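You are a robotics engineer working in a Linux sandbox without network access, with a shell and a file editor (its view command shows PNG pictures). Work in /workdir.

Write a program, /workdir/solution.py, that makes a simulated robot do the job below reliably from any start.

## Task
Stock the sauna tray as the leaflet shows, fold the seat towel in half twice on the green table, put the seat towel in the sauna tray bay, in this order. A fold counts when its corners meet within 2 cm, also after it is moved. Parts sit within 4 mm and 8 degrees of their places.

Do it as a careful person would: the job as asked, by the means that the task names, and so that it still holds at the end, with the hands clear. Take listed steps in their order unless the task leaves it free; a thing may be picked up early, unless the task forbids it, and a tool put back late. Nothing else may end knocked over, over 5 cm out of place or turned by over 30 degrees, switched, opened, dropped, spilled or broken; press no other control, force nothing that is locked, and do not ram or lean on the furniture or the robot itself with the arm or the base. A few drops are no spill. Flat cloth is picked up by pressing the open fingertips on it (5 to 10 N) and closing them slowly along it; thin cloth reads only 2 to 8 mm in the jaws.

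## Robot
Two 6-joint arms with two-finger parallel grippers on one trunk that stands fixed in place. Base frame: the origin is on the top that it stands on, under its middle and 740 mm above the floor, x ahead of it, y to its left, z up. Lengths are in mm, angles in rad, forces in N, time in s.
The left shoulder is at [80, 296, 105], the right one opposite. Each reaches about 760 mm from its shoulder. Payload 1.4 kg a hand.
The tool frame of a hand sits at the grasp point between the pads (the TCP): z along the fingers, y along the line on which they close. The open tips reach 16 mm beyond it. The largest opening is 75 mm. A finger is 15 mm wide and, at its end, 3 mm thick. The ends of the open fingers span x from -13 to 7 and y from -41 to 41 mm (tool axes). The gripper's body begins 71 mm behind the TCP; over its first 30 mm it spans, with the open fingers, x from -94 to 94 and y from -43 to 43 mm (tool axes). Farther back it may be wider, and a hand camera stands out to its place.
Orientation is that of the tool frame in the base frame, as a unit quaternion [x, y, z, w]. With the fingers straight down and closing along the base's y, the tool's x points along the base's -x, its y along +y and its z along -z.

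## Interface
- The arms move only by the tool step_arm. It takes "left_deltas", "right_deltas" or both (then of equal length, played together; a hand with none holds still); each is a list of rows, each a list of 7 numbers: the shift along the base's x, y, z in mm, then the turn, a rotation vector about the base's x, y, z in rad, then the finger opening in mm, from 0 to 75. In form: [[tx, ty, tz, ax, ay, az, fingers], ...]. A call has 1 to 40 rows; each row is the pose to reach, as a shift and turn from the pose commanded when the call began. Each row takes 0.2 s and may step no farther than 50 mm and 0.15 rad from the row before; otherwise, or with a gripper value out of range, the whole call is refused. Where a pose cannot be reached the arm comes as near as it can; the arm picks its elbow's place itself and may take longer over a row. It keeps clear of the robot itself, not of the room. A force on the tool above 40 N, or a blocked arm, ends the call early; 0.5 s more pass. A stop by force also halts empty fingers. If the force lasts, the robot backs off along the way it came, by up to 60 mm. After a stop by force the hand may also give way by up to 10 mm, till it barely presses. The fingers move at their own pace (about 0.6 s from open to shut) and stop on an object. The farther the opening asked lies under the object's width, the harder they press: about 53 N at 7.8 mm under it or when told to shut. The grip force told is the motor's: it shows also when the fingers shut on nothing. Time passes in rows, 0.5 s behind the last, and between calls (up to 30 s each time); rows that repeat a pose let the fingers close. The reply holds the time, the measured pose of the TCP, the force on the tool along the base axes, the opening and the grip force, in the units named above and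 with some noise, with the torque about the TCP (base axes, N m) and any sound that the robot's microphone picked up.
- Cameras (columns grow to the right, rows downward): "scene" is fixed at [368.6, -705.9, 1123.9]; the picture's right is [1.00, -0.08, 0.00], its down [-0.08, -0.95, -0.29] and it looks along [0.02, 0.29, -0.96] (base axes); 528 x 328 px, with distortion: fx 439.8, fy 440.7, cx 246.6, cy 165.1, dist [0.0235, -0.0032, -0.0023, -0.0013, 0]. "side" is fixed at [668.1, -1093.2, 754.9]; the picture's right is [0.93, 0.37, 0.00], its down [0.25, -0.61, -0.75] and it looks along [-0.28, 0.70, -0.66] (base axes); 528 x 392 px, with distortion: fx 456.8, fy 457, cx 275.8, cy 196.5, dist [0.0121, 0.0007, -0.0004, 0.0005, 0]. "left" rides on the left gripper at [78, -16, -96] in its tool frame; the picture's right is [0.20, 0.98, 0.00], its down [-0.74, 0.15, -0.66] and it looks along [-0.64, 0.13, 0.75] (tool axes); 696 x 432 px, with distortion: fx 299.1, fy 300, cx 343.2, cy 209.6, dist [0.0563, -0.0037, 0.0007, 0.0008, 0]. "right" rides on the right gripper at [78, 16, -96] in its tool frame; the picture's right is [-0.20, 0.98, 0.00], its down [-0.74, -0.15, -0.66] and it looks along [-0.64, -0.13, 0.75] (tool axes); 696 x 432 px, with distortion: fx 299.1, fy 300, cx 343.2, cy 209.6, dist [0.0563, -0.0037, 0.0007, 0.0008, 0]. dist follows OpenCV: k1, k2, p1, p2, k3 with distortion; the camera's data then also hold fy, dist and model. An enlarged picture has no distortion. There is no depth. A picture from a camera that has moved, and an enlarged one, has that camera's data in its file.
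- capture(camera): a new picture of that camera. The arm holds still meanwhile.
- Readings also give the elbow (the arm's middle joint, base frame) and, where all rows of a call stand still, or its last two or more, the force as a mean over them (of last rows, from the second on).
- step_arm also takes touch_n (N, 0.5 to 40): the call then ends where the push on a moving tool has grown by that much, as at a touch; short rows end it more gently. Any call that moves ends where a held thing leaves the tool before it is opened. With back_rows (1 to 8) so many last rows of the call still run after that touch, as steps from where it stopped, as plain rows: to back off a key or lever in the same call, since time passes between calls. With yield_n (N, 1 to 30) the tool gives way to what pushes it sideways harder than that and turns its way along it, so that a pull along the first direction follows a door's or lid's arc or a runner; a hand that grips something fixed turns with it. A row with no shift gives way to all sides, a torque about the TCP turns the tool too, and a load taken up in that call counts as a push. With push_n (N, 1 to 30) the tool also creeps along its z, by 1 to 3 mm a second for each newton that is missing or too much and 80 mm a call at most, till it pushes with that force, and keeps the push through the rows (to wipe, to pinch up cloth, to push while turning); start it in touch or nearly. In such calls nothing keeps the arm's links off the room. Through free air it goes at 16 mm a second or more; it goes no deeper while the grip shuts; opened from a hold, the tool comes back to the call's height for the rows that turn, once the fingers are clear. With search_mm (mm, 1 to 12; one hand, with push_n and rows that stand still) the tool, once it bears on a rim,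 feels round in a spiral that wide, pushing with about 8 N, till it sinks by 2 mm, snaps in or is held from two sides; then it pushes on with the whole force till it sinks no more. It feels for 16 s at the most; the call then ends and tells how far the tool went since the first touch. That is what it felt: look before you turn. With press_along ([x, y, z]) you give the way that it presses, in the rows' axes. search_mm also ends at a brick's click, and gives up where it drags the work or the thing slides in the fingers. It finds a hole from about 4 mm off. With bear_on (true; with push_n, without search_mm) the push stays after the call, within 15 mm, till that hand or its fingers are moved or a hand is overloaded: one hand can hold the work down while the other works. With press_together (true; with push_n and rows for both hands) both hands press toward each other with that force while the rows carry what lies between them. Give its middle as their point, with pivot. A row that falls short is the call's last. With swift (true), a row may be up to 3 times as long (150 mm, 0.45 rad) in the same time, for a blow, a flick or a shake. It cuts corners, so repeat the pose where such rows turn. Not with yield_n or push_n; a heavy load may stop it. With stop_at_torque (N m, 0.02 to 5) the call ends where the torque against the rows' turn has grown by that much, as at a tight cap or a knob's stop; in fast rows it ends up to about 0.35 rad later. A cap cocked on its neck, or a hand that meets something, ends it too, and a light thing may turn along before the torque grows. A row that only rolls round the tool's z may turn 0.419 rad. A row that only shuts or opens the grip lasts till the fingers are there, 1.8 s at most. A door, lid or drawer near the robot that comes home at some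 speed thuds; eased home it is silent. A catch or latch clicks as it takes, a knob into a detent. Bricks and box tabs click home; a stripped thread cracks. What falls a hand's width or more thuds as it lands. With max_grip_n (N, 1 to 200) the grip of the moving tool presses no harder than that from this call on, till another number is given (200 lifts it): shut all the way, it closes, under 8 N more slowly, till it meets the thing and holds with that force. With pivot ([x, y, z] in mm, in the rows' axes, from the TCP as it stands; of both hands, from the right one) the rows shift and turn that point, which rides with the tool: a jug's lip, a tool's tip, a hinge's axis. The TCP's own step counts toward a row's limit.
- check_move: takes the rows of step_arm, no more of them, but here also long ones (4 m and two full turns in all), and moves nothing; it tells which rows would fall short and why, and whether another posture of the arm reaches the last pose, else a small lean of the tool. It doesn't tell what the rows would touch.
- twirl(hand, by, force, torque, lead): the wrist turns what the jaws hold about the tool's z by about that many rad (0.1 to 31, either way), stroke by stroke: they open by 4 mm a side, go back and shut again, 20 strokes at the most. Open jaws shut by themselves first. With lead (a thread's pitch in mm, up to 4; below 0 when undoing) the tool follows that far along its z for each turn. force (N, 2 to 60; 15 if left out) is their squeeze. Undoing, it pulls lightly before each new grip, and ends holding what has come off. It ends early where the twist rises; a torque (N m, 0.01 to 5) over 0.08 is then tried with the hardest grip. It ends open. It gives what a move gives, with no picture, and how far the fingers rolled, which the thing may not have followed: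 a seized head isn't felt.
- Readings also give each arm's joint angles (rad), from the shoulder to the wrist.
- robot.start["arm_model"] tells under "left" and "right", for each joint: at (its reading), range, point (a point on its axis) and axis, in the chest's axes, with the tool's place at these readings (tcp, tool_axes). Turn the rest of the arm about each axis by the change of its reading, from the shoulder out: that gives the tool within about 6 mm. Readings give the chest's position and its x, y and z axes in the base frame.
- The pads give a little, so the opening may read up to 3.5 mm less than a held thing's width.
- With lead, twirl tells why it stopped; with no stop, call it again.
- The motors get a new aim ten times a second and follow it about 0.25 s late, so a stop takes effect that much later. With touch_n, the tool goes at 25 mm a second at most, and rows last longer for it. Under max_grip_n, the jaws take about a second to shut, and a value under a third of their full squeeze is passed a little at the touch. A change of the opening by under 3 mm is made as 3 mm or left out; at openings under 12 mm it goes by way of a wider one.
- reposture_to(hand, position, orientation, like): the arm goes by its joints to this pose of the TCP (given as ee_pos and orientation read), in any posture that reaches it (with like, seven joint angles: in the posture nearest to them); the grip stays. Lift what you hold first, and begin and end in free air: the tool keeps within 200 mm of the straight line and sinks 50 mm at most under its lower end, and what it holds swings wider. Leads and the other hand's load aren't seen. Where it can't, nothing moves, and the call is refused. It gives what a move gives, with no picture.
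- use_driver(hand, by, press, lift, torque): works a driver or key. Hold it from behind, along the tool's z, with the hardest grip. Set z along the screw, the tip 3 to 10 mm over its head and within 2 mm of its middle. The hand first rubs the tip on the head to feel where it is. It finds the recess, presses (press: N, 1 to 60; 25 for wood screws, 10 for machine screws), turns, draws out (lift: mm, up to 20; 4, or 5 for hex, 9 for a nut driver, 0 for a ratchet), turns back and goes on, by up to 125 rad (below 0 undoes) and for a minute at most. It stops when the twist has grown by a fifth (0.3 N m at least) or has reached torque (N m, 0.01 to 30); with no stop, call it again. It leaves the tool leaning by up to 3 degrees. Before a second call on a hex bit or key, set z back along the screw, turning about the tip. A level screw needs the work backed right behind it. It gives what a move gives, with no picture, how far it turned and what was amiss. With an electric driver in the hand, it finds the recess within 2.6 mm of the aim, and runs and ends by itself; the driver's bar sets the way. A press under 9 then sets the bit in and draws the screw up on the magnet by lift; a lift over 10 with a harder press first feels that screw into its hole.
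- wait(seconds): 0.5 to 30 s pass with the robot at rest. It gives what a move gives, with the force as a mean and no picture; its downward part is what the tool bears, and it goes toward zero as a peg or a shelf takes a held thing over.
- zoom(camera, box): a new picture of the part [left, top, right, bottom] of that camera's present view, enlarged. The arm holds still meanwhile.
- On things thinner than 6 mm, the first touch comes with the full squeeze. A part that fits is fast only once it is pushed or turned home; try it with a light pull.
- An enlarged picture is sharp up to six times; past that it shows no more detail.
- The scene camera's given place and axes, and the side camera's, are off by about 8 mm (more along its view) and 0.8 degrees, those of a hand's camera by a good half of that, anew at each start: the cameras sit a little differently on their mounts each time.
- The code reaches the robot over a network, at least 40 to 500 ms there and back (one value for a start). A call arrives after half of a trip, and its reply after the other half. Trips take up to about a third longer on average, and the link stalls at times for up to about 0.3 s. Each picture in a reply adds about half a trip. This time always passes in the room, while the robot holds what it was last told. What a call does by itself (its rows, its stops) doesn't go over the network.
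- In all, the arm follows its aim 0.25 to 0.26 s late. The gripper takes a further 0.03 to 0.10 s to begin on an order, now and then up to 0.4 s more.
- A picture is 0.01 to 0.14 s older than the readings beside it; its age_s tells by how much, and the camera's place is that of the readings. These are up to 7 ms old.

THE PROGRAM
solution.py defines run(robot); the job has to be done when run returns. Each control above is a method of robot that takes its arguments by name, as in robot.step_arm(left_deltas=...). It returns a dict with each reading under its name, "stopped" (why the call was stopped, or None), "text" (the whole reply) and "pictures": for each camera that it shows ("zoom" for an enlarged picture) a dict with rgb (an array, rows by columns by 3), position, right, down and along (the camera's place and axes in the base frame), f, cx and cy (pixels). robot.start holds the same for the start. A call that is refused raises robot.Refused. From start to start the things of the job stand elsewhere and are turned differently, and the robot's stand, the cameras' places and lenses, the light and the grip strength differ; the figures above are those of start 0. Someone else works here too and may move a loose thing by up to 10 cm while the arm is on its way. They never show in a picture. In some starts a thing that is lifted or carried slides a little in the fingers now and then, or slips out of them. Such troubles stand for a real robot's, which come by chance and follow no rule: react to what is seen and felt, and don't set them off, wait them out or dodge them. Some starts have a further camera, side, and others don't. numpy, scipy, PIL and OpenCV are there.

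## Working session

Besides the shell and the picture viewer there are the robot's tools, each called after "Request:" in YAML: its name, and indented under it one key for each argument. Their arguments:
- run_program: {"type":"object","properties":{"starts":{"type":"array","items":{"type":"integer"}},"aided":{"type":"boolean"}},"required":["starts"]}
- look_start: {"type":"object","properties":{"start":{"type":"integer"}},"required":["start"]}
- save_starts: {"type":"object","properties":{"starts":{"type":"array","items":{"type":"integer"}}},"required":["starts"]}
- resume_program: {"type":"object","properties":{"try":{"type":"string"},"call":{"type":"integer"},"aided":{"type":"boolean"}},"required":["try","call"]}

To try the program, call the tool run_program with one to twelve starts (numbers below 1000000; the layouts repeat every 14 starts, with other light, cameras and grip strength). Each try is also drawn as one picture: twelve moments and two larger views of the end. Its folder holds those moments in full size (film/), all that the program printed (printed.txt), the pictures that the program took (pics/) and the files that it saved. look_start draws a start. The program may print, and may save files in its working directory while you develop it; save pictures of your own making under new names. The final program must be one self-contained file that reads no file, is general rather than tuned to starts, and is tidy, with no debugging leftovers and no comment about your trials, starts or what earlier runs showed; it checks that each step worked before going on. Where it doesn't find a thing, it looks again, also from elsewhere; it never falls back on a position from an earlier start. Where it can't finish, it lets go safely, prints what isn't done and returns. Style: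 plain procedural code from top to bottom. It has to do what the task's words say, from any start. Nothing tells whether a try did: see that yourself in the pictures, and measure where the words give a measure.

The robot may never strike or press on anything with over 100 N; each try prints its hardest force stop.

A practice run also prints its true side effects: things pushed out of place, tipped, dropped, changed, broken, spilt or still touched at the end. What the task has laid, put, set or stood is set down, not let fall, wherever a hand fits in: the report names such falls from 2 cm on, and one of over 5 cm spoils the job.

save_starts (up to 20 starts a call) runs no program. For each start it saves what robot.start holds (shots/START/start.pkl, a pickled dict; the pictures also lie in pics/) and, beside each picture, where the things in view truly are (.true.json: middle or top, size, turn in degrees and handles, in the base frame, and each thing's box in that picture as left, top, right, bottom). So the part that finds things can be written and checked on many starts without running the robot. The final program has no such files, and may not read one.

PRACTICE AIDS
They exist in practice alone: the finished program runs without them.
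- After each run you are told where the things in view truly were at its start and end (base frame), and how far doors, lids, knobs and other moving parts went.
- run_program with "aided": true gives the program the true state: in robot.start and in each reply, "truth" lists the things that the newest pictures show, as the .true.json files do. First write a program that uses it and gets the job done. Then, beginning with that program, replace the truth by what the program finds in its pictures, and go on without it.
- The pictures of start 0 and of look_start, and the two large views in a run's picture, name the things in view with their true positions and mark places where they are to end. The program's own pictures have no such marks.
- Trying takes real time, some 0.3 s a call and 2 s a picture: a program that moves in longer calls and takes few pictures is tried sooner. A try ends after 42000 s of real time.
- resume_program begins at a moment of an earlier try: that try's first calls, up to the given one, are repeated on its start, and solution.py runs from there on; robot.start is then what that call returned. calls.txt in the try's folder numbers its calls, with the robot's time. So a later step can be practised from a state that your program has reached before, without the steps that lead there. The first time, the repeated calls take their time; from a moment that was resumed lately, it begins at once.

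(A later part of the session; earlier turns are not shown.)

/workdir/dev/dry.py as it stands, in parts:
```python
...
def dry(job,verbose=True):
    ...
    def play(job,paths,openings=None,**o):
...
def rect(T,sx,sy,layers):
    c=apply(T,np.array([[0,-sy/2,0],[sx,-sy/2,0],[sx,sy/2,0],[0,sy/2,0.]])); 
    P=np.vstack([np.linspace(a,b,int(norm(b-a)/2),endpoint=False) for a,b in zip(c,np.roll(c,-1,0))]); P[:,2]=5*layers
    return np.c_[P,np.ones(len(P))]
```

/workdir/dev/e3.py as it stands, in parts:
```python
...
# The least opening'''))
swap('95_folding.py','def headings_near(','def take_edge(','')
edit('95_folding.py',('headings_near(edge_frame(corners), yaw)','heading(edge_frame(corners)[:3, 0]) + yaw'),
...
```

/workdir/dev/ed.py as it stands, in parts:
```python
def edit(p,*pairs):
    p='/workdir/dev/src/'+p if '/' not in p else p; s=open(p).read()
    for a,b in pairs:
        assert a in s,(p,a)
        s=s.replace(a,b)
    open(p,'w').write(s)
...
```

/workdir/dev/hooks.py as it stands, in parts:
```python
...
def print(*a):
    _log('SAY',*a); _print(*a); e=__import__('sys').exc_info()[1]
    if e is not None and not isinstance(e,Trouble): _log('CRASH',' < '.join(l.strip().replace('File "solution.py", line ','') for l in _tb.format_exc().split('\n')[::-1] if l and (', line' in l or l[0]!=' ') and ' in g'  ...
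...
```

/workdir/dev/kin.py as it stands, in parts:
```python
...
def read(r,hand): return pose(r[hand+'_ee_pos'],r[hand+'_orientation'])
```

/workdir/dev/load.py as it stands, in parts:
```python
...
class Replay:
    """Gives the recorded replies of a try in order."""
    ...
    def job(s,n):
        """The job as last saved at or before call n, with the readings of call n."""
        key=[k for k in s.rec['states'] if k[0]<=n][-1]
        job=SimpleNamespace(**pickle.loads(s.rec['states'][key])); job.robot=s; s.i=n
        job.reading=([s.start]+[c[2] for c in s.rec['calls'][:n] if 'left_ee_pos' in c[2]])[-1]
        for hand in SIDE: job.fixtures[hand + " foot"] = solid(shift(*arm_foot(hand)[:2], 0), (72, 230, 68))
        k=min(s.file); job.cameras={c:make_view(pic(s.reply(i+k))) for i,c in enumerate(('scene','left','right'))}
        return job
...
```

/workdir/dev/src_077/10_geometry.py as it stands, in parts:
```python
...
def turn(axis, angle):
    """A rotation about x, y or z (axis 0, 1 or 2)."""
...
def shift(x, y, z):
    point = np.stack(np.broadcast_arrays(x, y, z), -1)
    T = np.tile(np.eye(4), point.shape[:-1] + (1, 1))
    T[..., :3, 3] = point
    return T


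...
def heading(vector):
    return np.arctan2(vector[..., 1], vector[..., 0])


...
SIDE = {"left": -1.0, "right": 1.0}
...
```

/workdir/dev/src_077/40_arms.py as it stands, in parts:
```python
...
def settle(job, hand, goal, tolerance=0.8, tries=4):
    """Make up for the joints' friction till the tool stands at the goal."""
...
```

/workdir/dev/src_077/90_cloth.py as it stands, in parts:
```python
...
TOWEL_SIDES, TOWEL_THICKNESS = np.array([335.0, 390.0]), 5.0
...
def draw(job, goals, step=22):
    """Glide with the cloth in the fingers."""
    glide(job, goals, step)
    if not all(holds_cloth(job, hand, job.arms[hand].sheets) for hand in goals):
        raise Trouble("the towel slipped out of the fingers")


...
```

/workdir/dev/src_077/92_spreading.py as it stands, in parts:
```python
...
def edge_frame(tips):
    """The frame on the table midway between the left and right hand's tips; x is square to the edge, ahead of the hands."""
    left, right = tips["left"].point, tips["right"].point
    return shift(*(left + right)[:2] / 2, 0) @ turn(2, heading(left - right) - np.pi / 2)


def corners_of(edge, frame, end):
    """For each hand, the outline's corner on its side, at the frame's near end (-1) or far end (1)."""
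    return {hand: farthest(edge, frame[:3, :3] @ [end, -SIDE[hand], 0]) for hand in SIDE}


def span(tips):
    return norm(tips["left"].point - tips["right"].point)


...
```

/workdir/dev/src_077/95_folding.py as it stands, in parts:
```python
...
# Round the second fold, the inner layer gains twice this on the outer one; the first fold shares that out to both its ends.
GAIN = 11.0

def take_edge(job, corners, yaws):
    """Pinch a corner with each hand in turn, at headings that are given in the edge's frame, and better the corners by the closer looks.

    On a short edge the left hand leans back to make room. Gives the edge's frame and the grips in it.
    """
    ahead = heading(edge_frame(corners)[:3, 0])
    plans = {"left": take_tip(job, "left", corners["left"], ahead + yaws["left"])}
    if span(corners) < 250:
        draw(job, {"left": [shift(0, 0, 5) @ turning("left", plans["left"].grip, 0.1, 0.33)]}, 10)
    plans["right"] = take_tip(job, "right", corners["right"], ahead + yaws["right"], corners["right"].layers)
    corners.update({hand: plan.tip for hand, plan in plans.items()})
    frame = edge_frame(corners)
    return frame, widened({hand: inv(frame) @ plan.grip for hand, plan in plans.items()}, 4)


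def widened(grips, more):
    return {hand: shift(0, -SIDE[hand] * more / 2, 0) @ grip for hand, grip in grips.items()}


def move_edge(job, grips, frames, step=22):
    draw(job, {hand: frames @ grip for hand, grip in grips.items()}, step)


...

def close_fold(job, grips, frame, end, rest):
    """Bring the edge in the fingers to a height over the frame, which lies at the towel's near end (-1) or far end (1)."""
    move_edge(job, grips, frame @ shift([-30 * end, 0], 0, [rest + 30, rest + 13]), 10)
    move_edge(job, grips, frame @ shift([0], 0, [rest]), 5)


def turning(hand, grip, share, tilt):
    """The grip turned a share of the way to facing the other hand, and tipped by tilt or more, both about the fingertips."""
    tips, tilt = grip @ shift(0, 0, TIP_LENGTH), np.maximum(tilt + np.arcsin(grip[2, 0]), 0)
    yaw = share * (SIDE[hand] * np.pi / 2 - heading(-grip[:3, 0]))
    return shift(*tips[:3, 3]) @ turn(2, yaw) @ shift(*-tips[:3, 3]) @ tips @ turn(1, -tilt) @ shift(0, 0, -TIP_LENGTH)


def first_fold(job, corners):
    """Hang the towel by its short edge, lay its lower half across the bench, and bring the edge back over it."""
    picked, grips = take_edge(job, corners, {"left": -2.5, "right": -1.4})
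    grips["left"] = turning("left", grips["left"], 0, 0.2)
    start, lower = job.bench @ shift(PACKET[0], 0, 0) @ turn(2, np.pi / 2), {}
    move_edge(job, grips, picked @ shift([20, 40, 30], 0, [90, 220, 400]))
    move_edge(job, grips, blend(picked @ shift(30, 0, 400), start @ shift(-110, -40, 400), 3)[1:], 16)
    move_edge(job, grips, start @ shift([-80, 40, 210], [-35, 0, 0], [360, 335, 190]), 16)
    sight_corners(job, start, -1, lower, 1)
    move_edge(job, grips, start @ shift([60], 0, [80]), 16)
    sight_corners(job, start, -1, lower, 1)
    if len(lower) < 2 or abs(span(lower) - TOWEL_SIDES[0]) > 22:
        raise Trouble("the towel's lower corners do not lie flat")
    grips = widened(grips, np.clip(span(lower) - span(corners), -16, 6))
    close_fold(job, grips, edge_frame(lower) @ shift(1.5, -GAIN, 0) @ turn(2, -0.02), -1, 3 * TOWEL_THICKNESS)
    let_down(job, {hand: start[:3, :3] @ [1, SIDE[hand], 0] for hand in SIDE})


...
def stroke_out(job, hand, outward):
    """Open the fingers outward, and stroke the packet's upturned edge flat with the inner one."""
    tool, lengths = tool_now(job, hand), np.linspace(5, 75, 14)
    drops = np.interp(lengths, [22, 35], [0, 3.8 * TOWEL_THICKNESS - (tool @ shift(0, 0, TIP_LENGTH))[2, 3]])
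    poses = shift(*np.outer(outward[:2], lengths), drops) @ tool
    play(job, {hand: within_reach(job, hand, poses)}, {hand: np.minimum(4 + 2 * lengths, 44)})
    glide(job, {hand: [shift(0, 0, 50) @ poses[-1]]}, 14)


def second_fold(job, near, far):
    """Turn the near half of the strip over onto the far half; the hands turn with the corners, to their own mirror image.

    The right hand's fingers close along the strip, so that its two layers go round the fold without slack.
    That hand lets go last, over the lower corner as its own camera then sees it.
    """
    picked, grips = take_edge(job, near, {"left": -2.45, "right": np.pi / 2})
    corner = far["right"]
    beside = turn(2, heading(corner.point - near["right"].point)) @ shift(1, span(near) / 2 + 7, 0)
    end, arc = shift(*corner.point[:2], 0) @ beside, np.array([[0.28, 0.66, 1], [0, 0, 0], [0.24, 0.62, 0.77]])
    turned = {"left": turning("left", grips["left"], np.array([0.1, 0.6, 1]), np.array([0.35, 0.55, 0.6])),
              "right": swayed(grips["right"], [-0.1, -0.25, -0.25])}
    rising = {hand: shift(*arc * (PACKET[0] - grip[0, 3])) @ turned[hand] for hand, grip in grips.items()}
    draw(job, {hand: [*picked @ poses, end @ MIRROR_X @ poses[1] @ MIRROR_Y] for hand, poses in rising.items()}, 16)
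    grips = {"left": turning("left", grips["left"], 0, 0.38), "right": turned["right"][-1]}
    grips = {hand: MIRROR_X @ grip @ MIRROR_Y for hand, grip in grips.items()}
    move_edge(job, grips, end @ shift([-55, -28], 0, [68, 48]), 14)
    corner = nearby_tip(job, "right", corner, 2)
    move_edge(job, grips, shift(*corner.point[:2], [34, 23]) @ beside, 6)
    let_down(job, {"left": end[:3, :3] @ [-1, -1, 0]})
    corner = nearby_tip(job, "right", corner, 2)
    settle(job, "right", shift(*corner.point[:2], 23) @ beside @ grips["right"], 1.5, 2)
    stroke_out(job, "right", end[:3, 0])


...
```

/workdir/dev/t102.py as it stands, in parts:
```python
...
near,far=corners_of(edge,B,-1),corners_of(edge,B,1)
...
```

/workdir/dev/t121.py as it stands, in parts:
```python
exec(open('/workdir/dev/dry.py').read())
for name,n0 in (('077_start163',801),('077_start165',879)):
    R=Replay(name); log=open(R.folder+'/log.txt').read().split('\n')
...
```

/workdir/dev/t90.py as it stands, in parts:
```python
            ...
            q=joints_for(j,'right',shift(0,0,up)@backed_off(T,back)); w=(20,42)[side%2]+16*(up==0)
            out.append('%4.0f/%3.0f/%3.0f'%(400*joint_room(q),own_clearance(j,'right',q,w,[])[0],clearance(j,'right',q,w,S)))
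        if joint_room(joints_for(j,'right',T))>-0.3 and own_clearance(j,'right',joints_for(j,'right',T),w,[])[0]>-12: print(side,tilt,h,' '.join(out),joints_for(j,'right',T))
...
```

View /workdir/tmp/m.png

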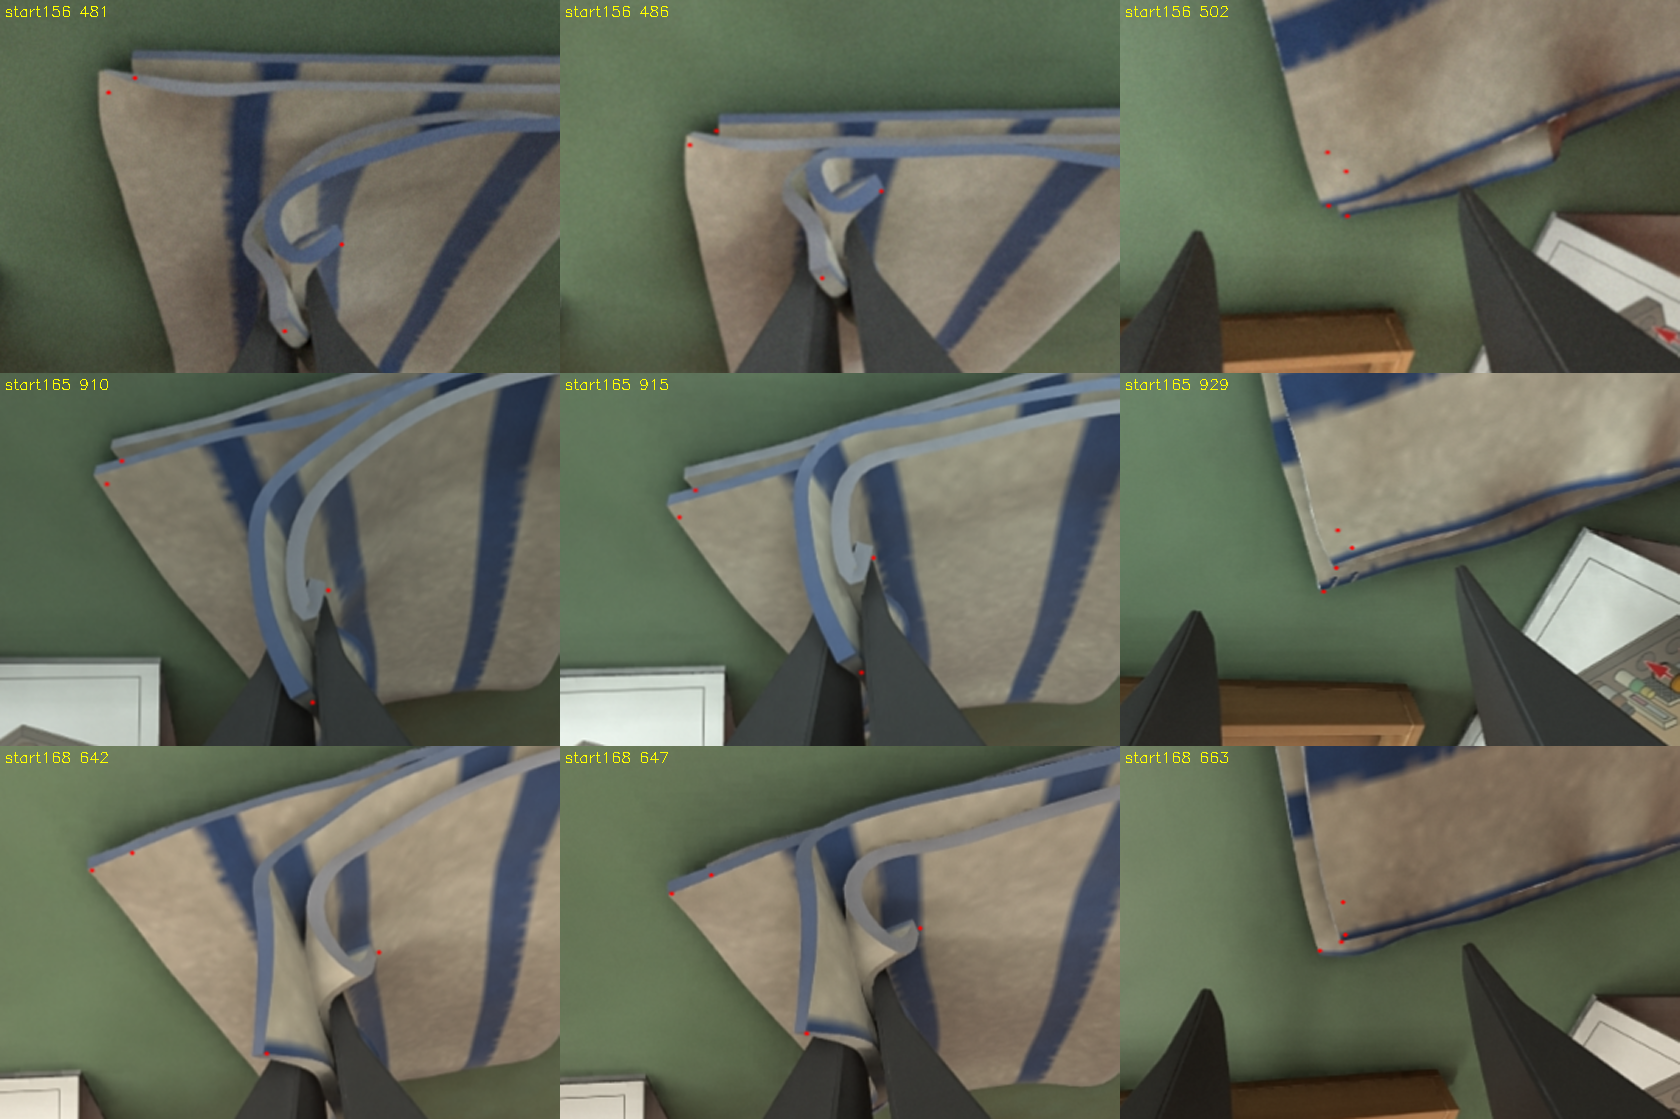

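```bash
cd /workdir/dev && python - <<'EOF'
from ed import *
edit('95_folding.py',
("GAIN = 11.0","GAIN = 12.0"),
('plans["left"].grip, 0.1, 0.33)','plans["left"].grip, 0.1, 0.47)'),
('''    return frame, widened({hand: inv(frame) @ plan.grip for hand, plan in plans.items()}, 4)
''','''    return frame, {hand: inv(frame) @ plan.grip for hand, plan in plans.items()}
'''),
('''    grips["left"] = turning("left", grips["left"], 0, 0.2)
''','''    grips = widened({**grips, "left": turning("left", grips["left"], 0, 0.2)}, 4)
'''),
('''    grips = widened(grips, np.clip(span(lower) - span(corners), -16, 6))
    close_fold(job, grips, edge_frame(lower) @ shift(1.5, -GAIN, 0) @ turn(2, -0.02), -1, 3 * TOWEL_THICKNESS)
''','''    grips = widened({**grips, "left": turning("left", grips["left"], 0, 0.35)}, np.clip(span(lower) - span(corners), -16, 6))
    end = edge_frame(lower) @ shift(1.5, -GAIN, 3 * TOWEL_THICKNESS) @ turn(2, -0.025)
    move_edge(job, grips, end @ shift([30, 0], 0, [30, 13]), 10)
    move_edge(job, grips, end[None], 5)
'''),
('''def close_fold(job, grips, frame, end, rest):
    """Bring the edge in the fingers to a height over the frame, which lies at the towel's near end (-1) or far end (1)."""
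    move_edge(job, grips, frame @ shift([-30 * end, 0], 0, [rest + 30, rest + 13]), 10)
    move_edge(job, grips, frame @ shift([0], 0, [rest]), 5)


''',''),
("np.linspace(5, 75, 14)","np.linspace(5, 70, 14)"),("[0, 3.8 * TOWEL_THICKNESS","[0, 4.3 * TOWEL_THICKNESS"),
("    That hand lets go last, over the lower corner as its own camera then sees it.","    That hand draws the last stretch alone, to the lower corner as its own camera then sees it."),
('''    corner = far["right"]
    beside = turn(2, heading(corner.point - near["right"].point)) @ shift(1, span(near) / 2 + 7, 0)
''','''    grips, corner = widened(grips, -6), far["right"]
    beside = turn(2, heading(corner.point - near["right"].point)) @ shift(-3, span(near) / 2 + 10, 0)
'''),
("np.array([0.35, 0.55, 0.6])","np.array([0.47, 0.55, 0.6])"),
("end @ shift([-55, -28], 0, [68, 48]), 14)","end @ shift([-62, -42], 0, [68, 48]), 14)"),
("shift(*corner.point[:2], [34, 23]) @ beside, 6)","shift(*corner.point[:2], 0) @ beside @ shift([-24, -18], 0, [34, 23]), 6)"),
('''    settle(job, "right", shift(*corner.point[:2], 23) @ beside @ grips["right"], 1.5, 2)
''','''    goal = shift(*corner.point[:2], 23) @ beside @ grips["right"]
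    draw(job, {"right": [goal]}, 4)
    settle(job, "right", goal, 1.5, 2)
'''))
EOF
cd /workdir && python dev/t102.py | tail -22; cat dev/src/70_grasps.py dev/src/80_stocking.py
```

```text
22 l [212.  63. 124.] lean 6 room 70 pair 238
3 l [212.  63.  64.] lean 6 room 65 pair 242
LOOK left [  5.48 188.22  63.62]
4 l [213.  62.  33.] lean 6 room 58 pair 256
8 l [213.  62.  24.] lean 6 room 58 pair 256
4 l [213.  62.  24.] lean 6 room 58 pair 254
11 l [217.  46.  23.] lean 18 room 58 pair 254
3 l [218.  41.  25.] lean 18 room 58 pair 257
15 l [225.  42.  23.] lean 32 room 26 pair 259
35 r [132. -83. 124.] lean 8 room 41 pair 47
2 r [132. -83.  64.] lean 8 room 17 pair 29
LOOK right [-4.66 22.01 64.25]
6 r [144. -88.  34.] lean 12 room 20 pair 31
8 r [144. -88.  24.] lean 12 room 31 pair 36
4 r [144. -88.  24.] lean 12 room 27 pair 35
11 r [167. -98.  23.] lean 22 room 18 pair 29
3 r [ 171. -101.   25.] lean 22 room 19 pair 29


# ---------------------------------------------------------------- choosing grasps

PICK_PLAY, RELEASE_PLAY = 16, 12


def grasps_of(name):
    """The ways to take a part: tool poses in its frame, the widths between the pads, and how much each is worth."""
    part = PARTS[name]
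    top = part.size[2] - (32 if part.round else 8)
    sides = np.arange(1 if part.round else 4 // len(part.turns)) * np.pi / 2
    side, tilt, height, offset = grid(sides, np.radians(np.arange(-180, 180, 6)), np.arange(top, 10, -8), [-1, 0, 1]).T
    across = abs(np.sin(side)) > 0.5
    width, face = np.where(across, *part.size[:2]), np.where(across, *part.size[1::-1])
    wide = (face > 38) & (not part.round)
    tools = turn(2, side) @ shift(offset * np.where(wide, face / 2 - 11, 20.5 - face / 2), 0, height) @ turn(1, -tilt) @ DOWN
    body = moved(tools, np.vstack(hand_spheres("right", 0)[4:]))
    fits = (distance(body, [part_solid(name, np.eye(4))]) > 10) & ((offset == 0) | wide | (offset * np.sin(tilt) < -0.6))
    worth = -2.0 * across - 1.5 * abs(offset) - 0.06 * abs(height - 0.6 * part.size[2])
    return SimpleNamespace(tool=tools[fits], width=width[fits], worth=worth[fits])


def some(grasps, chosen):
    return SimpleNamespace(**{key: values[chosen] for key, values in vars(grasps).items()})


def backed_off(tool, length):
    return tool @ shift(0, 0, -np.asarray(length))


def raised(tool, height):
    """The right tool's pose so much higher; close to the arm's foot, also further from that."""
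    outward = (tool[..., :3, 3] - arm_foot("right")) * [1, 1, 0]
    way = unit(outward) * np.clip(1.5 - norm(outward, axis=-1, keepdims=True) / 100, 0, 0.5) + [0, 0, 1]
    return shift(*np.moveaxis(height * way, -1, 0)) @ tool


def rate_grasps(job, name, grasps, poses, play_room, solids):
    """For each pose of the part and each grasp, the best tool pose and a score for the room that it has.

    The hand has to come along its fingers, open by play_room, and rise or sink with the part.
    """
    tools = poses[:, None, None] @ turn(2, PARTS[name].turns)[:, None] @ grasps.tool
    q = joints_for(job, "right", tools)
    scores = np.full(tools.shape[:3], -np.inf)
    at = np.nonzero((joint_room(q) > 0.06) & (q[..., 1] > -0.8) & (abs(q[..., 4] - np.pi / 2) < 1.25) & (tools[..., 2, 2] < 0.15))
    room = np.full(len(at[0]), 16.0)
    for back, up in ((0, 0), (0, 38), (55, 0), (28, 0), (0, 19)):
        for width in set(grasps.width):
            i = np.nonzero((room > 0) & (grasps.width[at[2]] == width))[0]
            if len(i):
                way = joints_for(job, "right", raised(backed_off(tools[at][i], back), up))
                room[i] = np.minimum(room[i], clearance(job, "right", way, min(width + play_room * (up == 0), 75), solids))
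    strain = 3 * abs(q[at][:, 4] - np.pi / 2) + 0.7 * abs(q[at][:, 5])
    strain += 4 * (joint_room(joints_for(job, "right", raised(tools[at], 65))) < 0)
    scores[at] = np.where(room > 3, room - strain, -np.inf)
    best = scores.argmax(1)[:, None]
    return np.take_along_axis(tools, best[..., None, None], 1)[:, 0], np.take_along_axis(scores, best, 1)[:, 0]


def rate_picks(job, name, grasps, *ignored):
    tools, scores = rate_grasps(job, name, grasps, job.poses[name][None], PICK_PLAY, solids_but(job, name, *ignored))
    lever = norm((tools[0, :, :3, 3] - middle_of(PARTS[name], job.poses[name]))[:, :2], axis=1)
    q = joints_for(job, "right", tools[0])
    failed = sum(abs(q - barred).max(1) < 0.2 for barred in job.barred)
    return tools[0], scores[0] - 0.05 * lever - 6 * failed


def rate_insertions(job, name, grasps, *ignored):
    """Like rate_grasps, for the pocket; the hand camera has to see the part's foot."""
    tools, scores = rate_grasps(job, name, grasps, pocket_pose(job, name)[None], RELEASE_PLAY, solids_but(job, name, *ignored))
    foot = inv(grasps.tool @ mount(job, "right"))[:, :3, 3]
    slope = foot[:, 1] / np.maximum(foot[:, 2], 1)
    tilt = np.arccos(np.clip(-grasps.tool[:, 2, 2], -1, 1))
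    return tools[0], np.where((slope > -0.55) & (slope < -0.1), scores[0] - 2 * tilt, -np.inf)


def both(a, b):
    """The score of two things that both have to go well."""
    return 0.8 * np.minimum(a, b) + 0.2 * np.maximum(a, b)


def best_few(scores, count):
    return np.argsort(-scores)[:min(count, np.isfinite(scores).sum())]


def flattened(job, name, pose):
    """The nearest pose in which the part rests squarely on what is under it."""
    part = PARTS[name]
    axis = abs(pose[2, :3]).argmax()
    up = np.eye(3)[axis] * np.sign(pose[2, axis]) if axis == 2 or not part.round else unit(pose[2, :3] * [1, 1, 0])
    rest = to_pose(np.r_[0, 0, 0, Rotation.align_vectors([0, 0, 1], pose[:3, :3] @ up)[0].as_rotvec()]) @ pose
    middle = middle_of(part, pose)
    rest[:3, 3] += [*middle[:2], ground(job, middle) + part.size[axis] / 2] - middle_of(part, rest)
    return rest


def free_spots(job, name, stance, shunned):
    """Some poses on the open table or in the bay, well away from the shunned solids, where the part can be set down."""
    part = PARTS[name]
    places = places_round(arm_foot("right"), 570, 15)
    places[:, 2] = ground(job, places)
    within = abs(norm(places[:, :2] - arm_foot("right")[:2], axis=1) - 355) < 215
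    places = places[within & (on_table(job, places) > 70) & (places[:, 2] <= TRAY_FLOOR) & (places[:, 0] > 50)]
    stance = shift(*-middle_of(part, stance) * [1, 1, 0] - [0, 0, apply(stance, part.pieces[0])[:, 2].min()]) @ stance
    poses = shift(*job.rng.choice(places, 2500).T) @ turn(2, job.rng.uniform(0, 2 * np.pi, 2500)) @ stance
    skin = moved(poses, np.c_[part.skin[::9, :3], np.zeros(len(part.skin[::9]))])
    return poses[(distance(skin, solids_but(job, name)) > 25) & (distance(skin, shunned) > 110)][:400]


def rate_relays(job, name, grasps, takers, onward, spots):
    """For each of the takers, where best to set the part down for a grasp that has a good onward score."""
    tools, scores = np.zeros_like(grasps.tool), np.full(len(onward), -np.inf)
    seconds, solids = best_few(onward, 12), solids_but(job, name)
    if len(seconds) and len(takers) and len(spots):
        again = both(rate_grasps(job, name, some(grasps, seconds), spots, PICK_PLAY, solids)[1], onward[seconds]).max(1)
        kept = np.argsort(-again)[:6000 // len(takers)]
        sets, set_scores = rate_grasps(job, name, some(grasps, takers), spots[kept], PICK_PLAY, solids)
        total = both(set_scores + grasps.worth[takers], again[kept, None]) - 1 - 4 * (spots[kept, :1, 3] < 60) - np.clip(spots[kept, 1:2, 3] / 40 + 4, 0, 5)
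        tools[takers], scores[takers] = sets[total.argmax(0), np.arange(len(takers))], total.max(0)
    return tools, scores


def plan_move(job, name, shunned=(), held=None):
    """The grasp and tool poses that take a part to its pocket, or else to a spot where it can be taken better.

    With solids to shun, the part is only to be moved out of their way. With held, the grasp is already made.
    """
    grasps = grasps_of(name)
    if held is None:
        pose = job.poses[name]
        picks, pick_scores = rate_picks(job, name, grasps)
    else:
        pose = tool_now(job, "right") @ held
        grasps.tool[0], grasps.width[0], grasps.worth[0] = inv(held), round(gap(job, "right")) + 2, 0
        picks, pick_scores = pose @ grasps.tool, np.where(np.arange(len(grasps.tool)), -np.inf, 10)
    places, direct = rate_insertions(job, name, grasps)
    direct, takers = direct + grasps.worth, best_few(pick_scores + grasps.worth, 40)
    options = [] if shunned else [(places, direct, True)]
    for stage in range(4):
        if options and max(both(pick_scores, scores).max() for _, scores, _ in options) > min(6, direct.max() - 2) - 2 * stage:
            break
        upright = free_spots(job, name, np.eye(4), shunned)
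        if stage % 2 == 0 or pose[2, 2] > 0.9:
            options.append((*rate_relays(job, name, grasps, takers, direct, upright), False))
        else:
            lying = flattened(job, name, pose)
            tools = shift(0, 0, -ground(job, lying[:3, 3])) @ lying @ turn(2, PARTS[name].turns)[:, None] @ grasps.tool
            from_above = np.nonzero(((tools[..., 2, 2] < -0.6) & (tools[..., 2, 3] > 15)).any(0) & (grasps.tool[:, 2, 2] < 0.1))[0]
            standing = rate_relays(job, name, grasps, job.rng.permutation(from_above)[:80], direct, upright)[1]
            options.append((*rate_relays(job, name, grasps, takers, standing, free_spots(job, name, lying, shunned)), False))
    places, scores, pocket = max(options, key=lambda option: both(pick_scores, option[1]).max())
    i = both(pick_scores, scores).argmax()
    return SimpleNamespace(name=name, score=both(pick_scores, scores)[i], grasp=grasps.tool[i], width=grasps.width[i],
                           pick=picks[i], rest=places[i] @ inv(grasps.tool[i]), pocket=pocket)


def plan_step(job, name):
    """The next move towards stocking a part: its own, or that of a neighbour that leaves the arm no room."""
    grasps = grasps_of(name)
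    loose = [other for other in job.poses if other != name and other not in job.stocked]
    for rate, least in ((rate_insertions, 0), (rate_picks, 2)):
        now = rate(job, name, grasps)[1].max()
        enough = min(rate(job, name, grasps, *loose)[1].max() - 1, 7) if now < least else now
        if enough > now + 2:
            in_the_way = set(loose)
            for other in loose:
                if rate(job, name, grasps, *in_the_way - {other})[1].max() > enough:
                    in_the_way.remove(other)
            for other in sorted(in_the_way):
                aside = plan_move(job, other, [part_solid(each, job.poses[each]) for each in (name, other)])
                if aside.score > now:
                    return aside
    plan = plan_move(job, name)
    if not np.isfinite(plan.score):
        raise Trouble(f"the hand has no way to take the {name}")
    return plan


# ---------------------------------------------------------------- stocking the tray

GRIP_FORCE = 55
POCKET_DEPTH = TRAY_SIZE[2] - TRAY_FLOOR


def share_in_sight(view, thing, pose):
    return in_sight(view, project(view, apply(pose, thing.skin[:, :3]))).mean()


def sight(job, view, name):
    """A loose part's pose in a view, or None if it is not near where it was. In deep shade its outline has to do."""
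    part, pose = PARTS[name], job.poses[name]
    view = hide_parts(job, view, pose)
    doubt = resting_doubt(part, pose, 4, 0.1) + doubt_about(pose, view.pose, 1, 0.003)
    outlined, _, share = fit_edges(view, part, pose, pose, doubt, 7)
    by_outline = SimpleNamespace(pose=outlined, share=share, colour=colour_scores(view, part, outlined[None])[0])
    found = max(by_outline, locate(view, part, pose, doubt), key=merit)
    other = found.share < 0.55 and find_near(job, view, name, middle_of(part, pose), 40)
    if other and other.share > 0.55 and merit(other) > max(merit(found) + 0.2, 1.1):
        return other.pose
    return found.pose if found.share > 0.62 or (merit(found) > 0.7 and found.colour > 0.15) else None


def park(job, hand):
    if abs(joints_now(job, hand) - PARKED[hand]).max() > 0.05:
        travel(job, hand, PARKED[hand])


def face(job, hand, point, near, far):
    """Take a hand's camera to a nearby view of the point, as much from above as can be."""
    outward = (point - arm_foot(hand)) * [1, 1, 0]
    point = point + unit(outward) * max(95 - norm(outward), 0)
    postures = viewpoints(job, hand, point, near, far, point + 40 * grid([-1, 1], [-1, 1], [-1, 1]) if norm(outward) < 220 else None)
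    slant = true_links(job, hand, postures)[3][:, 2, 2]
    effort = abs(postures - joints_now(job, hand)).sum(1) + abs(postures[:, 4:] - [np.pi / 2, 0]).sum(1) + 3 * slant
    effort += job.rng.uniform(0, 0.6, len(effort))
    travel(job, hand, postures[effort.argmin()])


def forget(job, name):
    job.hints.append(middle_of(PARTS[name], job.poses.pop(name)))


def check_parts(job, camera):
    """Forget the places of loose parts that should be in the camera's view and are not."""
    view = look(job, camera)
    for name, pose in list(job.poses.items()):
        close = norm(pose[:3, 3] - view.pose[:3, 3]) < 1.8 * view.pose[2, 3]
        if name not in job.stocked and close and share_in_sight(hide_parts(job, view, pose), PARTS[name], pose) > 0.7:
            found = sight(job, view if camera in SIDE else look(job, camera, around(PARTS[name], pose, 30)), name)
            if found is None:
                forget(job, name)
            elif camera in SIDE:
                job.poses[name] = found


def check_tray(job):
    """Look whether the tray, with what stands in it, has been moved."""
    park(job, "right")
    tray = find_tray(job)
    if norm(around(TRAY, tray, 0) - around(TRAY, job.tray, 0), axis=1).max() > 12:
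        job.tray, change = level(tray), level(tray) @ inv(job.tray)
        job.poses.update({name: change @ job.poses[name] for name in job.stocked})


def search(job, name):
    """Check tray and parts with the scene camera, and look for what is missing, also from the hand."""
    check_tray(job)
    check_parts(job, "scene")
    if len(job.poses) < len(PARTS):
        find_parts(job, "scene")
    tour = [(0.9, 480), (-0.9, 450), (1.6, 300), (0.2, 480), (0.7, 300), (-0.7, 300), (-0.4, 500), (0, 280)]
    for count in range(18):
        if len(job.poses) < len(PARTS) and tour:
            if not job.hints or (count > 1 and count % 2):
                bearing, reach = tour.pop()
                job.hints.append(arm_foot("right") * [1, 1, 0] + reach * turn(2, bearing)[:3, 0])
            face(job, "right", job.hints.pop(), 240, 360)
            find_parts(job, "right", max(1.03 - 0.04 * count, 0.87))
    job.hints = []
    if name not in job.poses:
        check_pocket(job, name)
    if name not in job.poses:
        raise Trouble(f"the {name} is not to be seen")
< truncated lines 283-285 >
...e):
    """Check the loose parts from above the named one, and look anew for those that are not in their places."""
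    if len(job.poses) < len(PARTS):
        search(job, name)
    for _ in range(3):
        face(job, "right", middle_of(PARTS[name], job.poses[name]), 230, 300)
        known = len(job.poses)
        check_parts(job, "right")
        if len(job.poses) < known:
            find_parts(job, "right")
        if len(job.poses) >= known and name in job.poses:
            return
        search(job, name)


def load_pose(job):
    return tool_now(job, "right") @ job.load.held


def tool_for(job, pose):
    """The tool's pose that gives the held part this pose."""
    return pose @ inv(job.load.held)


def slid(job):
    """How far the held part is thought to have slid in the fingers."""
    return norm(middle_of(PARTS[job.load.name], job.load.held) - middle_of(PARTS[job.load.name], job.load.taken))


def agreement(view, part, pose, doubt, reach):
    """How well the view's edges and colours bear out that the part is close to this pose."""
    pose, _, share = fit_edges(view, part, pose, pose, doubt, reach)
    return share + colour_scores(view, part, pose[None])[0] + edge_scores(view, outline(view, part, pose), pose[None], 1)[0]


def see_load(job):
    """Note how far the held part has slid down and turned in the fingers, if its ends and colours clearly show that."""
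    part, tool, pose = PARTS[job.load.name], tool_now(job, "right"), load_pose(job)
    view = hide_parts(job, look(job, "right"), pose)
    view.scale = view.lens[0, 0] / 130
    x, z, angle = grid(np.r_[0:5, -4:0], np.r_[0:5, -4:0], [0, -0.03, 0.03]).T
    moves = [shift(x, 0, z) @ turn(1, angle)]
    length, angle = grid(np.arange(7, 57, 1.5), np.arange(-0.35, 0.36, 0.025)).T
    for down in [-tool[2, :3], job.load.down][:1 + (-tool[2, :3] @ job.load.down < 0.95)]:
        moves.append(shift(*np.outer(unit(down * [1, 0, 1]), length)) @ turn(1, angle))
    poses, edges = tool @ np.vstack(moves) @ job.load.held, outline(view, part, pose)
    ends = edges[abs(edges[:, 3:] @ job.load.held[1, :3]) > 0.6]
    far = project(view, apply(pose, ends[:, :3]))[:, 1] < project(view, middle_of(part, pose)[None])[0, 1]
    scores = colour_scores(view, part, poses, 2) + sum(edge_scores(view, end, poses, 1.5) for end in (ends[far], ends[~far]) if len(end))
    if scores.max() > scores[:len(x)].max() + 0.15:
        job.load.held = inv(tool) @ poses[scores.argmax()]
    job.load.down = -tool[2, :3]


def lower(job, hand, *goals, step=3.5):
    """Go gently through these poses till the hand meets something. Tells whether it did."""
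    return play(job, paced({hand: straight(job, hand, *goals)}, step), touch_n=7) is not None


def lift(job, height, step=12):
    follow(job, {"right": straight(job, "right", raised(tool_now(job, "right"), height))}, step)


def stand_off(job, plan, opening):
    """How far back from its grasp, and how wide open, the hand can arrive without coming close to the part."""
    lengths, openings = np.arange(55, 116, 10), np.minimum(opening + np.array([0, 10, 20]), 75)
    path = joints_for(job, "right", backed_off(plan.pick, lengths))
    rooms = np.array([clearance(job, "right", path, wide, solids_but(job)) for wide in openings])
    rooms = np.minimum(rooms, 3 * np.minimum.accumulate(rooms, 1))
    i, j = np.unravel_index((np.minimum(rooms, 25) - 0.05 * lengths - 0.1 * openings[:, None]).argmax(), rooms.shape)
    return path[j], openings[i]


def take(job, plan):
    """Grasp a part and lift it. A posture in which that fails is barred for the next plans."""
    name, part, opening = plan.name, PARTS[plan.name], min(plan.width + PICK_PLAY, 75)
    job.poses[name] = plan.pick @ inv(plan.grasp)
    job.barred.append(joints_for(job, "right", plan.pick))
    travel(job, "right", *stand_off(job, plan, opening))
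    pose = sight(job, look(job, "right"), name)
    if pose is None or norm(around(part, pose, 0) - around(part, job.poses[name], 0), axis=1).max() > 14:
        forget(job, name)
        raise Trouble(f"the {name} is no longer where it was")
    away = norm((tool_now(job, "right") - plan.pick)[:3, 3])
    follow(job, {"right": straight(job, "right", *backed_off(pose @ plan.grasp, [away - 6, 45]))}, 12)
    follow(job, {"right": straight(job, "right", pose @ plan.grasp)}, 10, {"right": opening})
    settle(job, "right", pose @ plan.grasp, 1.5, 2)
    if norm((tool_now(job, "right") - pose @ plan.grasp)[:3, 3]) > 7:
        let_go(job, opening)
        raise Trouble(f"the hand did not get down to the {name}")
    set_fingers(job, "right", [0] * 3, max_grip_n=GRIP_FORCE)
    tool = tool_now(job, "right")
    held = shift(0, -middle_of(part, inv(tool) @ pose)[1], 0) @ inv(tool) @ pose
    job.load = SimpleNamespace(name=name, width=plan.width, held=held, taken=held, down=-tool[2, :3])
    if not holding(job):
        let_go(job, opening)
        raise Trouble(f"the fingers missed the {name}")
    del job.poses[name], job.barred[-1]
    lift(job, 38)
    see_load(job)


def let_go(job, opening):
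    """Open the fingers and draw them back till they are clear, or as far as there is room."""
    job.load = None
    set_fingers(job, "right", [min(opening, 75)] * 2)
    lengths = np.arange(0, 121, 5)
    path = joints_for(job, "right", backed_off(tool_now(job, "right"), lengths))
    room = clearance(job, "right", path, gap(job, "right"), solids_but(job))
    usable = np.cumprod((joint_room(path) > -0.02) & ((lengths <= 55) | (room > 2)))
    gain = np.minimum(room, 18) + np.minimum(lengths, 55) - 0.03 * lengths
    follow(job, {"right": path[:max(2, np.where(usable, gain, -np.inf).argmax() + 1)]}, 12)


def carry(job, goal):
    """Bring the held part over a pose, high enough to allow for its sliding down on the way, and look at it there."""
    part = PARTS[job.load.name]
    points = apply(job.load.held, np.vstack([part.skin[::7, :3], part.pieces[0][::19]]))
    height, lean = grid([58, 46, 34, 22, 14], [0, 0.15, 0.3]).T
    tool = tool_for(job, goal)
    outward = shift(*tool[:3, 3]) @ turn(2, heading(tool[:3, 3] - arm_foot("right")))
    postures = joints_for(job, "right", shift(0, 0, height) @ outward @ turn(1, -lean) @ inv(outward) @ tool)
    room = clearance(job, "right", postures, job.load.width, solids_but(job), np.c_[points, np.full(len(points), 2)])
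    best = (np.minimum(room, 16) + 0.2 * height - 10 * lean).argmax()
    points = np.vstack([points, points - tool[2, :3] * np.clip(room[best] - 12, 0, 25)])
    travel(job, "right", postures[best], load=np.c_[points, np.full(len(points), 2)])
    see_load(job)


def set_down(job, rest):
    """Put the held part on the table."""
    carry(job, rest)
    lower(job, "right", *tool_for(job, shift(0, 0, [20, -15 - slid(job)]) @ rest), step=4)
    job.poses[job.load.name] = flattened(job, job.load.name, load_pose(job))
    let_go(job, job.load.width + PICK_PLAY)


def see_tray(job):
    """The tray's pose as the hand's camera sees it, past any part that it holds."""
    view = hide_parts(job, look(job, "right"))
    for piece in PARTS[job.load.name].pieces if job.load else []:
        hide(view, apply(load_pose(job), piece))
    doubt = doubt_about(job.tray, view.pose, 1.5, 0.005) + resting_doubt(TRAY, job.tray, 1.5, 0.008)
    tray, _, share = fit_edges(view, TRAY, job.tray, job.tray, doubt, 7)
    if share < 0.3 and in_sight(view, project(view, apply(tray, TRAY.edges[:, :3]))).sum() > 80:
        raise Trouble("the tray is no longer where it was")
    return tray


def tipped(part, side, stages):
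    """Poses of a part over its seat as it leans towards a corner.

    A stage gives the share of the lean, how far the corner is inside the walls, and how far under the rim.
    """
    lean = np.cross([0, 0, 1], side * (0.2 if part.round else np.minimum(4.5 / part.size, 0.17)))
    corner = side * part.size / 2
    poses = [to_pose([*corner - inset * side + [0, 0, POCKET_DEPTH - sunk], *share * lean]) for share, inset, sunk in stages]
    return poses @ shift(*-corner)


def roomiest_sides(job, seated):
    """The corners towards which the held part can lean over its pocket, those with the most room first."""
    part = PARTS[job.load.name]
    sides = rings([(1, 0)], 8) if part.round else grid([-1, 1], [-1, 1], [0])
    tools = tool_for(job, seated @ [tipped(part, side, [(1, 4, -6), (1, -4, 4)]) for side in sides])
    top = apply(job.load.held, part.pieces[0][part.pieces[0][:, 2] > 40])
    room = clearance(job, "right", joints_for(job, "right", tools), job.load.width, solids_but(job), np.c_[top, 0 * top[:, 0]]).min(1)
    return sides[np.argsort(-room)][:(room > min(room.max() - 1, 6)).sum()]


def tip_in(job, seat, side):
    """Dip the held part into its pocket by a corner, draw it against the walls, right it and lower it.

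    Gives how deep it went in, or 0 if it strayed from the pocket.
    """
    part, seated = PARTS[job.load.name], job.tray @ seat
    high, low, dipped = tipped(part, side, [(1, 4.5, -11), (1, 4.5, -5), (1, 4.5, 13)])
    if not lower(job, "right", tool_for(job, seated @ high), step=5):
        seated = see_tray(job) @ seat
        lower(job, "right", *tool_for(job, seated @ [low, dipped]), step=3)
    beyond = POCKET_DEPTH - apply(inv(seated) @ load_pose(job), side[None] * part.size / 2)[0, 2] - 3.5
    felt = beyond * (beyond < 4)
    job.load.held = inv(tool_now(job, "right")) @ shift(0, 0, felt) @ load_pose(job)
    stages = [(1, 1, 3), (1, -3, 3), (1, -6, 3.5), *np.linspace((0.8, -6, 4), (0, -6, 6), 6), (0, -4, 7), (0, -2, 7), (0, -1, 7)]
    poses = tool_for(job, shift(0, 0, felt - beyond) @ seated @ tipped(part, side, stages))
    play(job, {"right": reachable(job, "right", poses)}, touch_n=22)
    for drop, step in ((7, 2), (32, 3.5), (14, 3.5)):
        lower(job, "right", shift(0, 0, -drop) @ tool_now(job, "right"), step=step)
        *aside, height = (inv(seated) @ load_pose(job))[:3, 3]
        if norm(aside) > 9 or not 4 < height < POCKET_DEPTH - 5:
            break
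    return (POCKET_DEPTH - height) * (norm(aside) < 9)


def seat_merits(job, name, tray):
    """How well the hand's camera shows the part standing in its pocket of a tray with this pose, and standing on the rim."""
    part, pose, merits = PARTS[name], tray @ inv(job.tray) @ job.poses[name], []
    view = hide_parts(job, look(job, "right", around(part, pose, 45)), job.poses[name])
    view.floor, view.scale = TRAY_SIZE[2] + 2, view.lens[0, 0] / norm((pose - view.pose)[:3, 3])
    for height in (0, POCKET_DEPTH):
        stance = shift(0, 0, height) @ pose
        merits.append(agreement(view, part, stance, doubt_about(stance, stance, (2.5, 2.5, 1.5), 0.02), 6))
    return merits


def check_pocket(job, name):
    """Look at a part's pocket, from up to three places, and note whether the part stands in it."""
    job.poses[name], merits = pocket_pose(job, name), []
    for reach in (200, 260, 320):
        face(job, "right", middle_of(PARTS[name], job.poses[name]), reach, reach + 60)
        merits.append(seat_merits(job, name, job.tray))
        if max(merits[-1]) < 1.0:
            merits[-1] = np.maximum(merits[-1], seat_merits(job, name, see_tray(job)))
        seated, perched = np.mean(merits, 0)
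        if seated > max(1.0, perched + 0.15) or seated < 0.4:
            break
    job.stocked = [other for other in job.stocked if other != name]
    if seated > max(0.8, perched):
        job.stocked.append(name)
    else:
        del job.poses[name]


def insert(job, rest):
    """Stand the held part in its pocket."""
    name, seat = job.load.name, inv(job.tray) @ rest
    if not slid(job):
        carry(job, shift(0, 0, POCKET_DEPTH) @ rest)
    for attempt in range(4):
        if slid(job) > 6:
            raise Trouble(f"the {name} has slid in the fingers")
        sides = roomiest_sides(job, job.tray @ seat)
        if tip_in(job, seat, sides[attempt % len(sides)]) > POCKET_DEPTH - 8:
            job.poses[name] = pocket_pose(job, name)
            let_go(job, job.load.width + RELEASE_PLAY)
            return check_pocket(job, name)
        lift(job, max(TRAY_SIZE[2] - load_pose(job)[2, 3], 0) + 14, 8)
    raise Trouble(f"the {name} does not go into its pocket")


def note_slip(job):
    """A bottle that slips may stay caught by its cap; anything else has fallen where the hand is."""
    part = PARTS[job.load.name]
    if part.round and 15 < gap(job, "right") < job.load.width:
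        job.load.held = job.load.held @ shift(0, 0, inv(job.load.held)[2, 3] - part.size[2] - 3)
        job.load.width, job.load.taken = gap(job, "right") + 1, job.load.held @ shift(0, 0, 8)
    else:
        job.hints.append(middle_of(part, load_pose(job)) * [1, 1, 0])
        job.load = None
        set_fingers(job, "right", [gap(job, "right") + 8])


def recover(job, name):
    """After trouble, get the hand clear, put down what it holds, and look at everything again."""
    over_pocket = job.load and norm((load_pose(job) - pocket_pose(job, job.load.name))[:2, 3]) < 60
    if job.load and not holding(job):
        note_slip(job)
    for height in (40, 20):
        higher = joints_for(job, "right", raised(tool_now(job, "right"), height))
        if tool_now(job, "right")[2, 3] < 140 and joint_room(higher) > 0:
            play(job, paced({"right": np.array([joints_now(job, "right"), higher])}, 10))
    if job.load:
        plan = plan_move(job, job.load.name, [part_solid(job.load.name, pocket_pose(job, job.load.name))], job.load.held)
        if not np.isfinite(plan.score):
            raise Trouble(f"there is no place to put down the {job.load.name}")
        set_down(job, plan.rest)
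    elif over_pocket:
        check_pocket(job, name)
    search(job, name)


def stock(job, name):
    """Get a part into its pocket, by way of other moves if need be."""
    troubles, troubled = [], False
    for _ in range(40):
        try:
            if troubled:
                recover(job, name)
            if name not in job.stocked:
                look_over(job, name)
            if name not in job.stocked:
                plan, troubled = plan_step(job, name), False
                take(job, plan)
                (insert if plan.pocket else set_down)(job, plan.rest)
        except SETBACKS as trouble:
            troubles.append(str(trouble))
            if troubles.count(str(trouble)) > (9 if "in the fingers" in str(trouble) else 4):
                raise
            print(f"Trying again: {trouble}.")
            troubled = True
        if name in job.stocked:
            return
    raise Trouble(f"the {name} could not be stocked")Traceback (most recent call last):
  File "/workdir/dev/t102.py", line 7, in <module>
    second_fold(job,near,far)
    ~~~~~~~~~~~^^^^^^^^^^^^^^
  File "/workdir/dev/src/95_folding.py", line 95, in second_fold
    draw(job, {hand: [*picked @ poses, end @ MIRROR_X @ poses[1] @ MIRROR_Y] for hand, poses in rising.items()}, 16)
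    ~~~~^^^^^^^^^^^^^^^^^^^^^^^^^^^^^^^^^^^^^^^^^^^^^^^^^^^^^^^^^^^^^^^^^^^^^^^^^^^^^^^^^^^^^^^^^^^^^^^^^^^^^^^^^^^^
  File "/workdir/dev/src/90_cloth.py", line 173, in draw
    glide(job, goals, step)
    ~~~~~^^^^^^^^^^^^^^^^^^
  File "/workdir/dev/src/90_cloth.py", line 164, in glide
    raise Trouble(f"no room for the {hand} arm to move the towel")
Trouble: no room for the left arm to move the towel
```

```bash
cd /workdir && cat > dev/t123.py <<'EOF'
exec(open('/workdir/dev/dry.py').read())
R=Replay('077_start163'); job=R.job(801); dry(job,False); job.dry_gap=5; keep=job.reading
def nearby_tip(job,hand,tip,layers): return tip
def travel(job,hand,goal,opening=None,load=None): play(job,{hand:goal[None]},None if opening is None else {hand:opening})
src=open('/workdir/dev/src/95_folding.py').read()
cases=[(135,-141,-0.35),(143,-151,-0.31),(155,-122,-0.29),(132,-115,-0.38),(120,-130,-0.42),(113,-150,-0.42),(127,-95,-0.44),(150,-90,-0.35),(150,-155,-0.45),(115,-110,-0.3)]
def test(label,*subs):
    s=src
    for a,b in subs: assert a in s,a; s=s.replace(a,b)
    exec(s,globals()); out=[]
    for x,y,yaw in cases:
        B=shift(x,y,0)@turn(2,yaw); edge=rect(B,343,192,2); edge[:,:3]+=B[:3,1]*96
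        job.reading=keep; job.room=job.pair=99
        for h in SIDE: job.arms[h].opening=44
        try: second_fold(job,corners_of(edge,B,-1),corners_of(edge,B,1)); out.append('%3.0f/%3.0f'%(job.room,job.pair))
        except Trouble as t: out.append(''.join(w[:2] for w in str(t).split()[:6]))
    print(label,' | '.join(out))
A,B='0.1, 0.47)','[0.47, 0.55, 0.6]'
test('old',(A,'0.1, 0.33)'),(B,'[0.35, 0.55, 0.6]'))
test('a  ',(A,'0.1, 0.45)'),(B,'[0.35, 0.55, 0.6]'))
test('b  ',(A,'0.25, 0.5)'),(B,'[0.5, 0.55, 0.6]'),('[0.1, 0.6, 1]','[0.35, 0.65, 1]'))
test('c  ',(A,'0.2, 0.47)'),(B,'[0.45, 0.55, 0.6]'),('[0.1, 0.6, 1]','[0.25, 0.6, 1]'))
EOF
python dev/t123.py
```

```text
old  -1/ 20 | thrihahanoro | norofothlear |  11/ 18 |   6/ 20 | thrihahanoro |  12/ 23 | norofothlear | thrihahanoro |   6/ 20
a     2/  6 |   5/  3 | norofothlear |  15/ 20 |   6/ 15 | norofothriar |  13/ 26 | norofothlear |  -5/ 14 |   4/ 11
b     7/ 14 |   5/ 14 | norofothlear |  15/ 28 |   6/ 22 | norofothriar |  13/ 27 | norofothlear |  -5/ 14 |   4/ 26
c     2/ 14 |   5/ 14 | norofothlear |  15/ 28 |   6/ 21 | norofothriar |  13/ 27 | norofothlear |  -5/ 14 |   4/ 24
```

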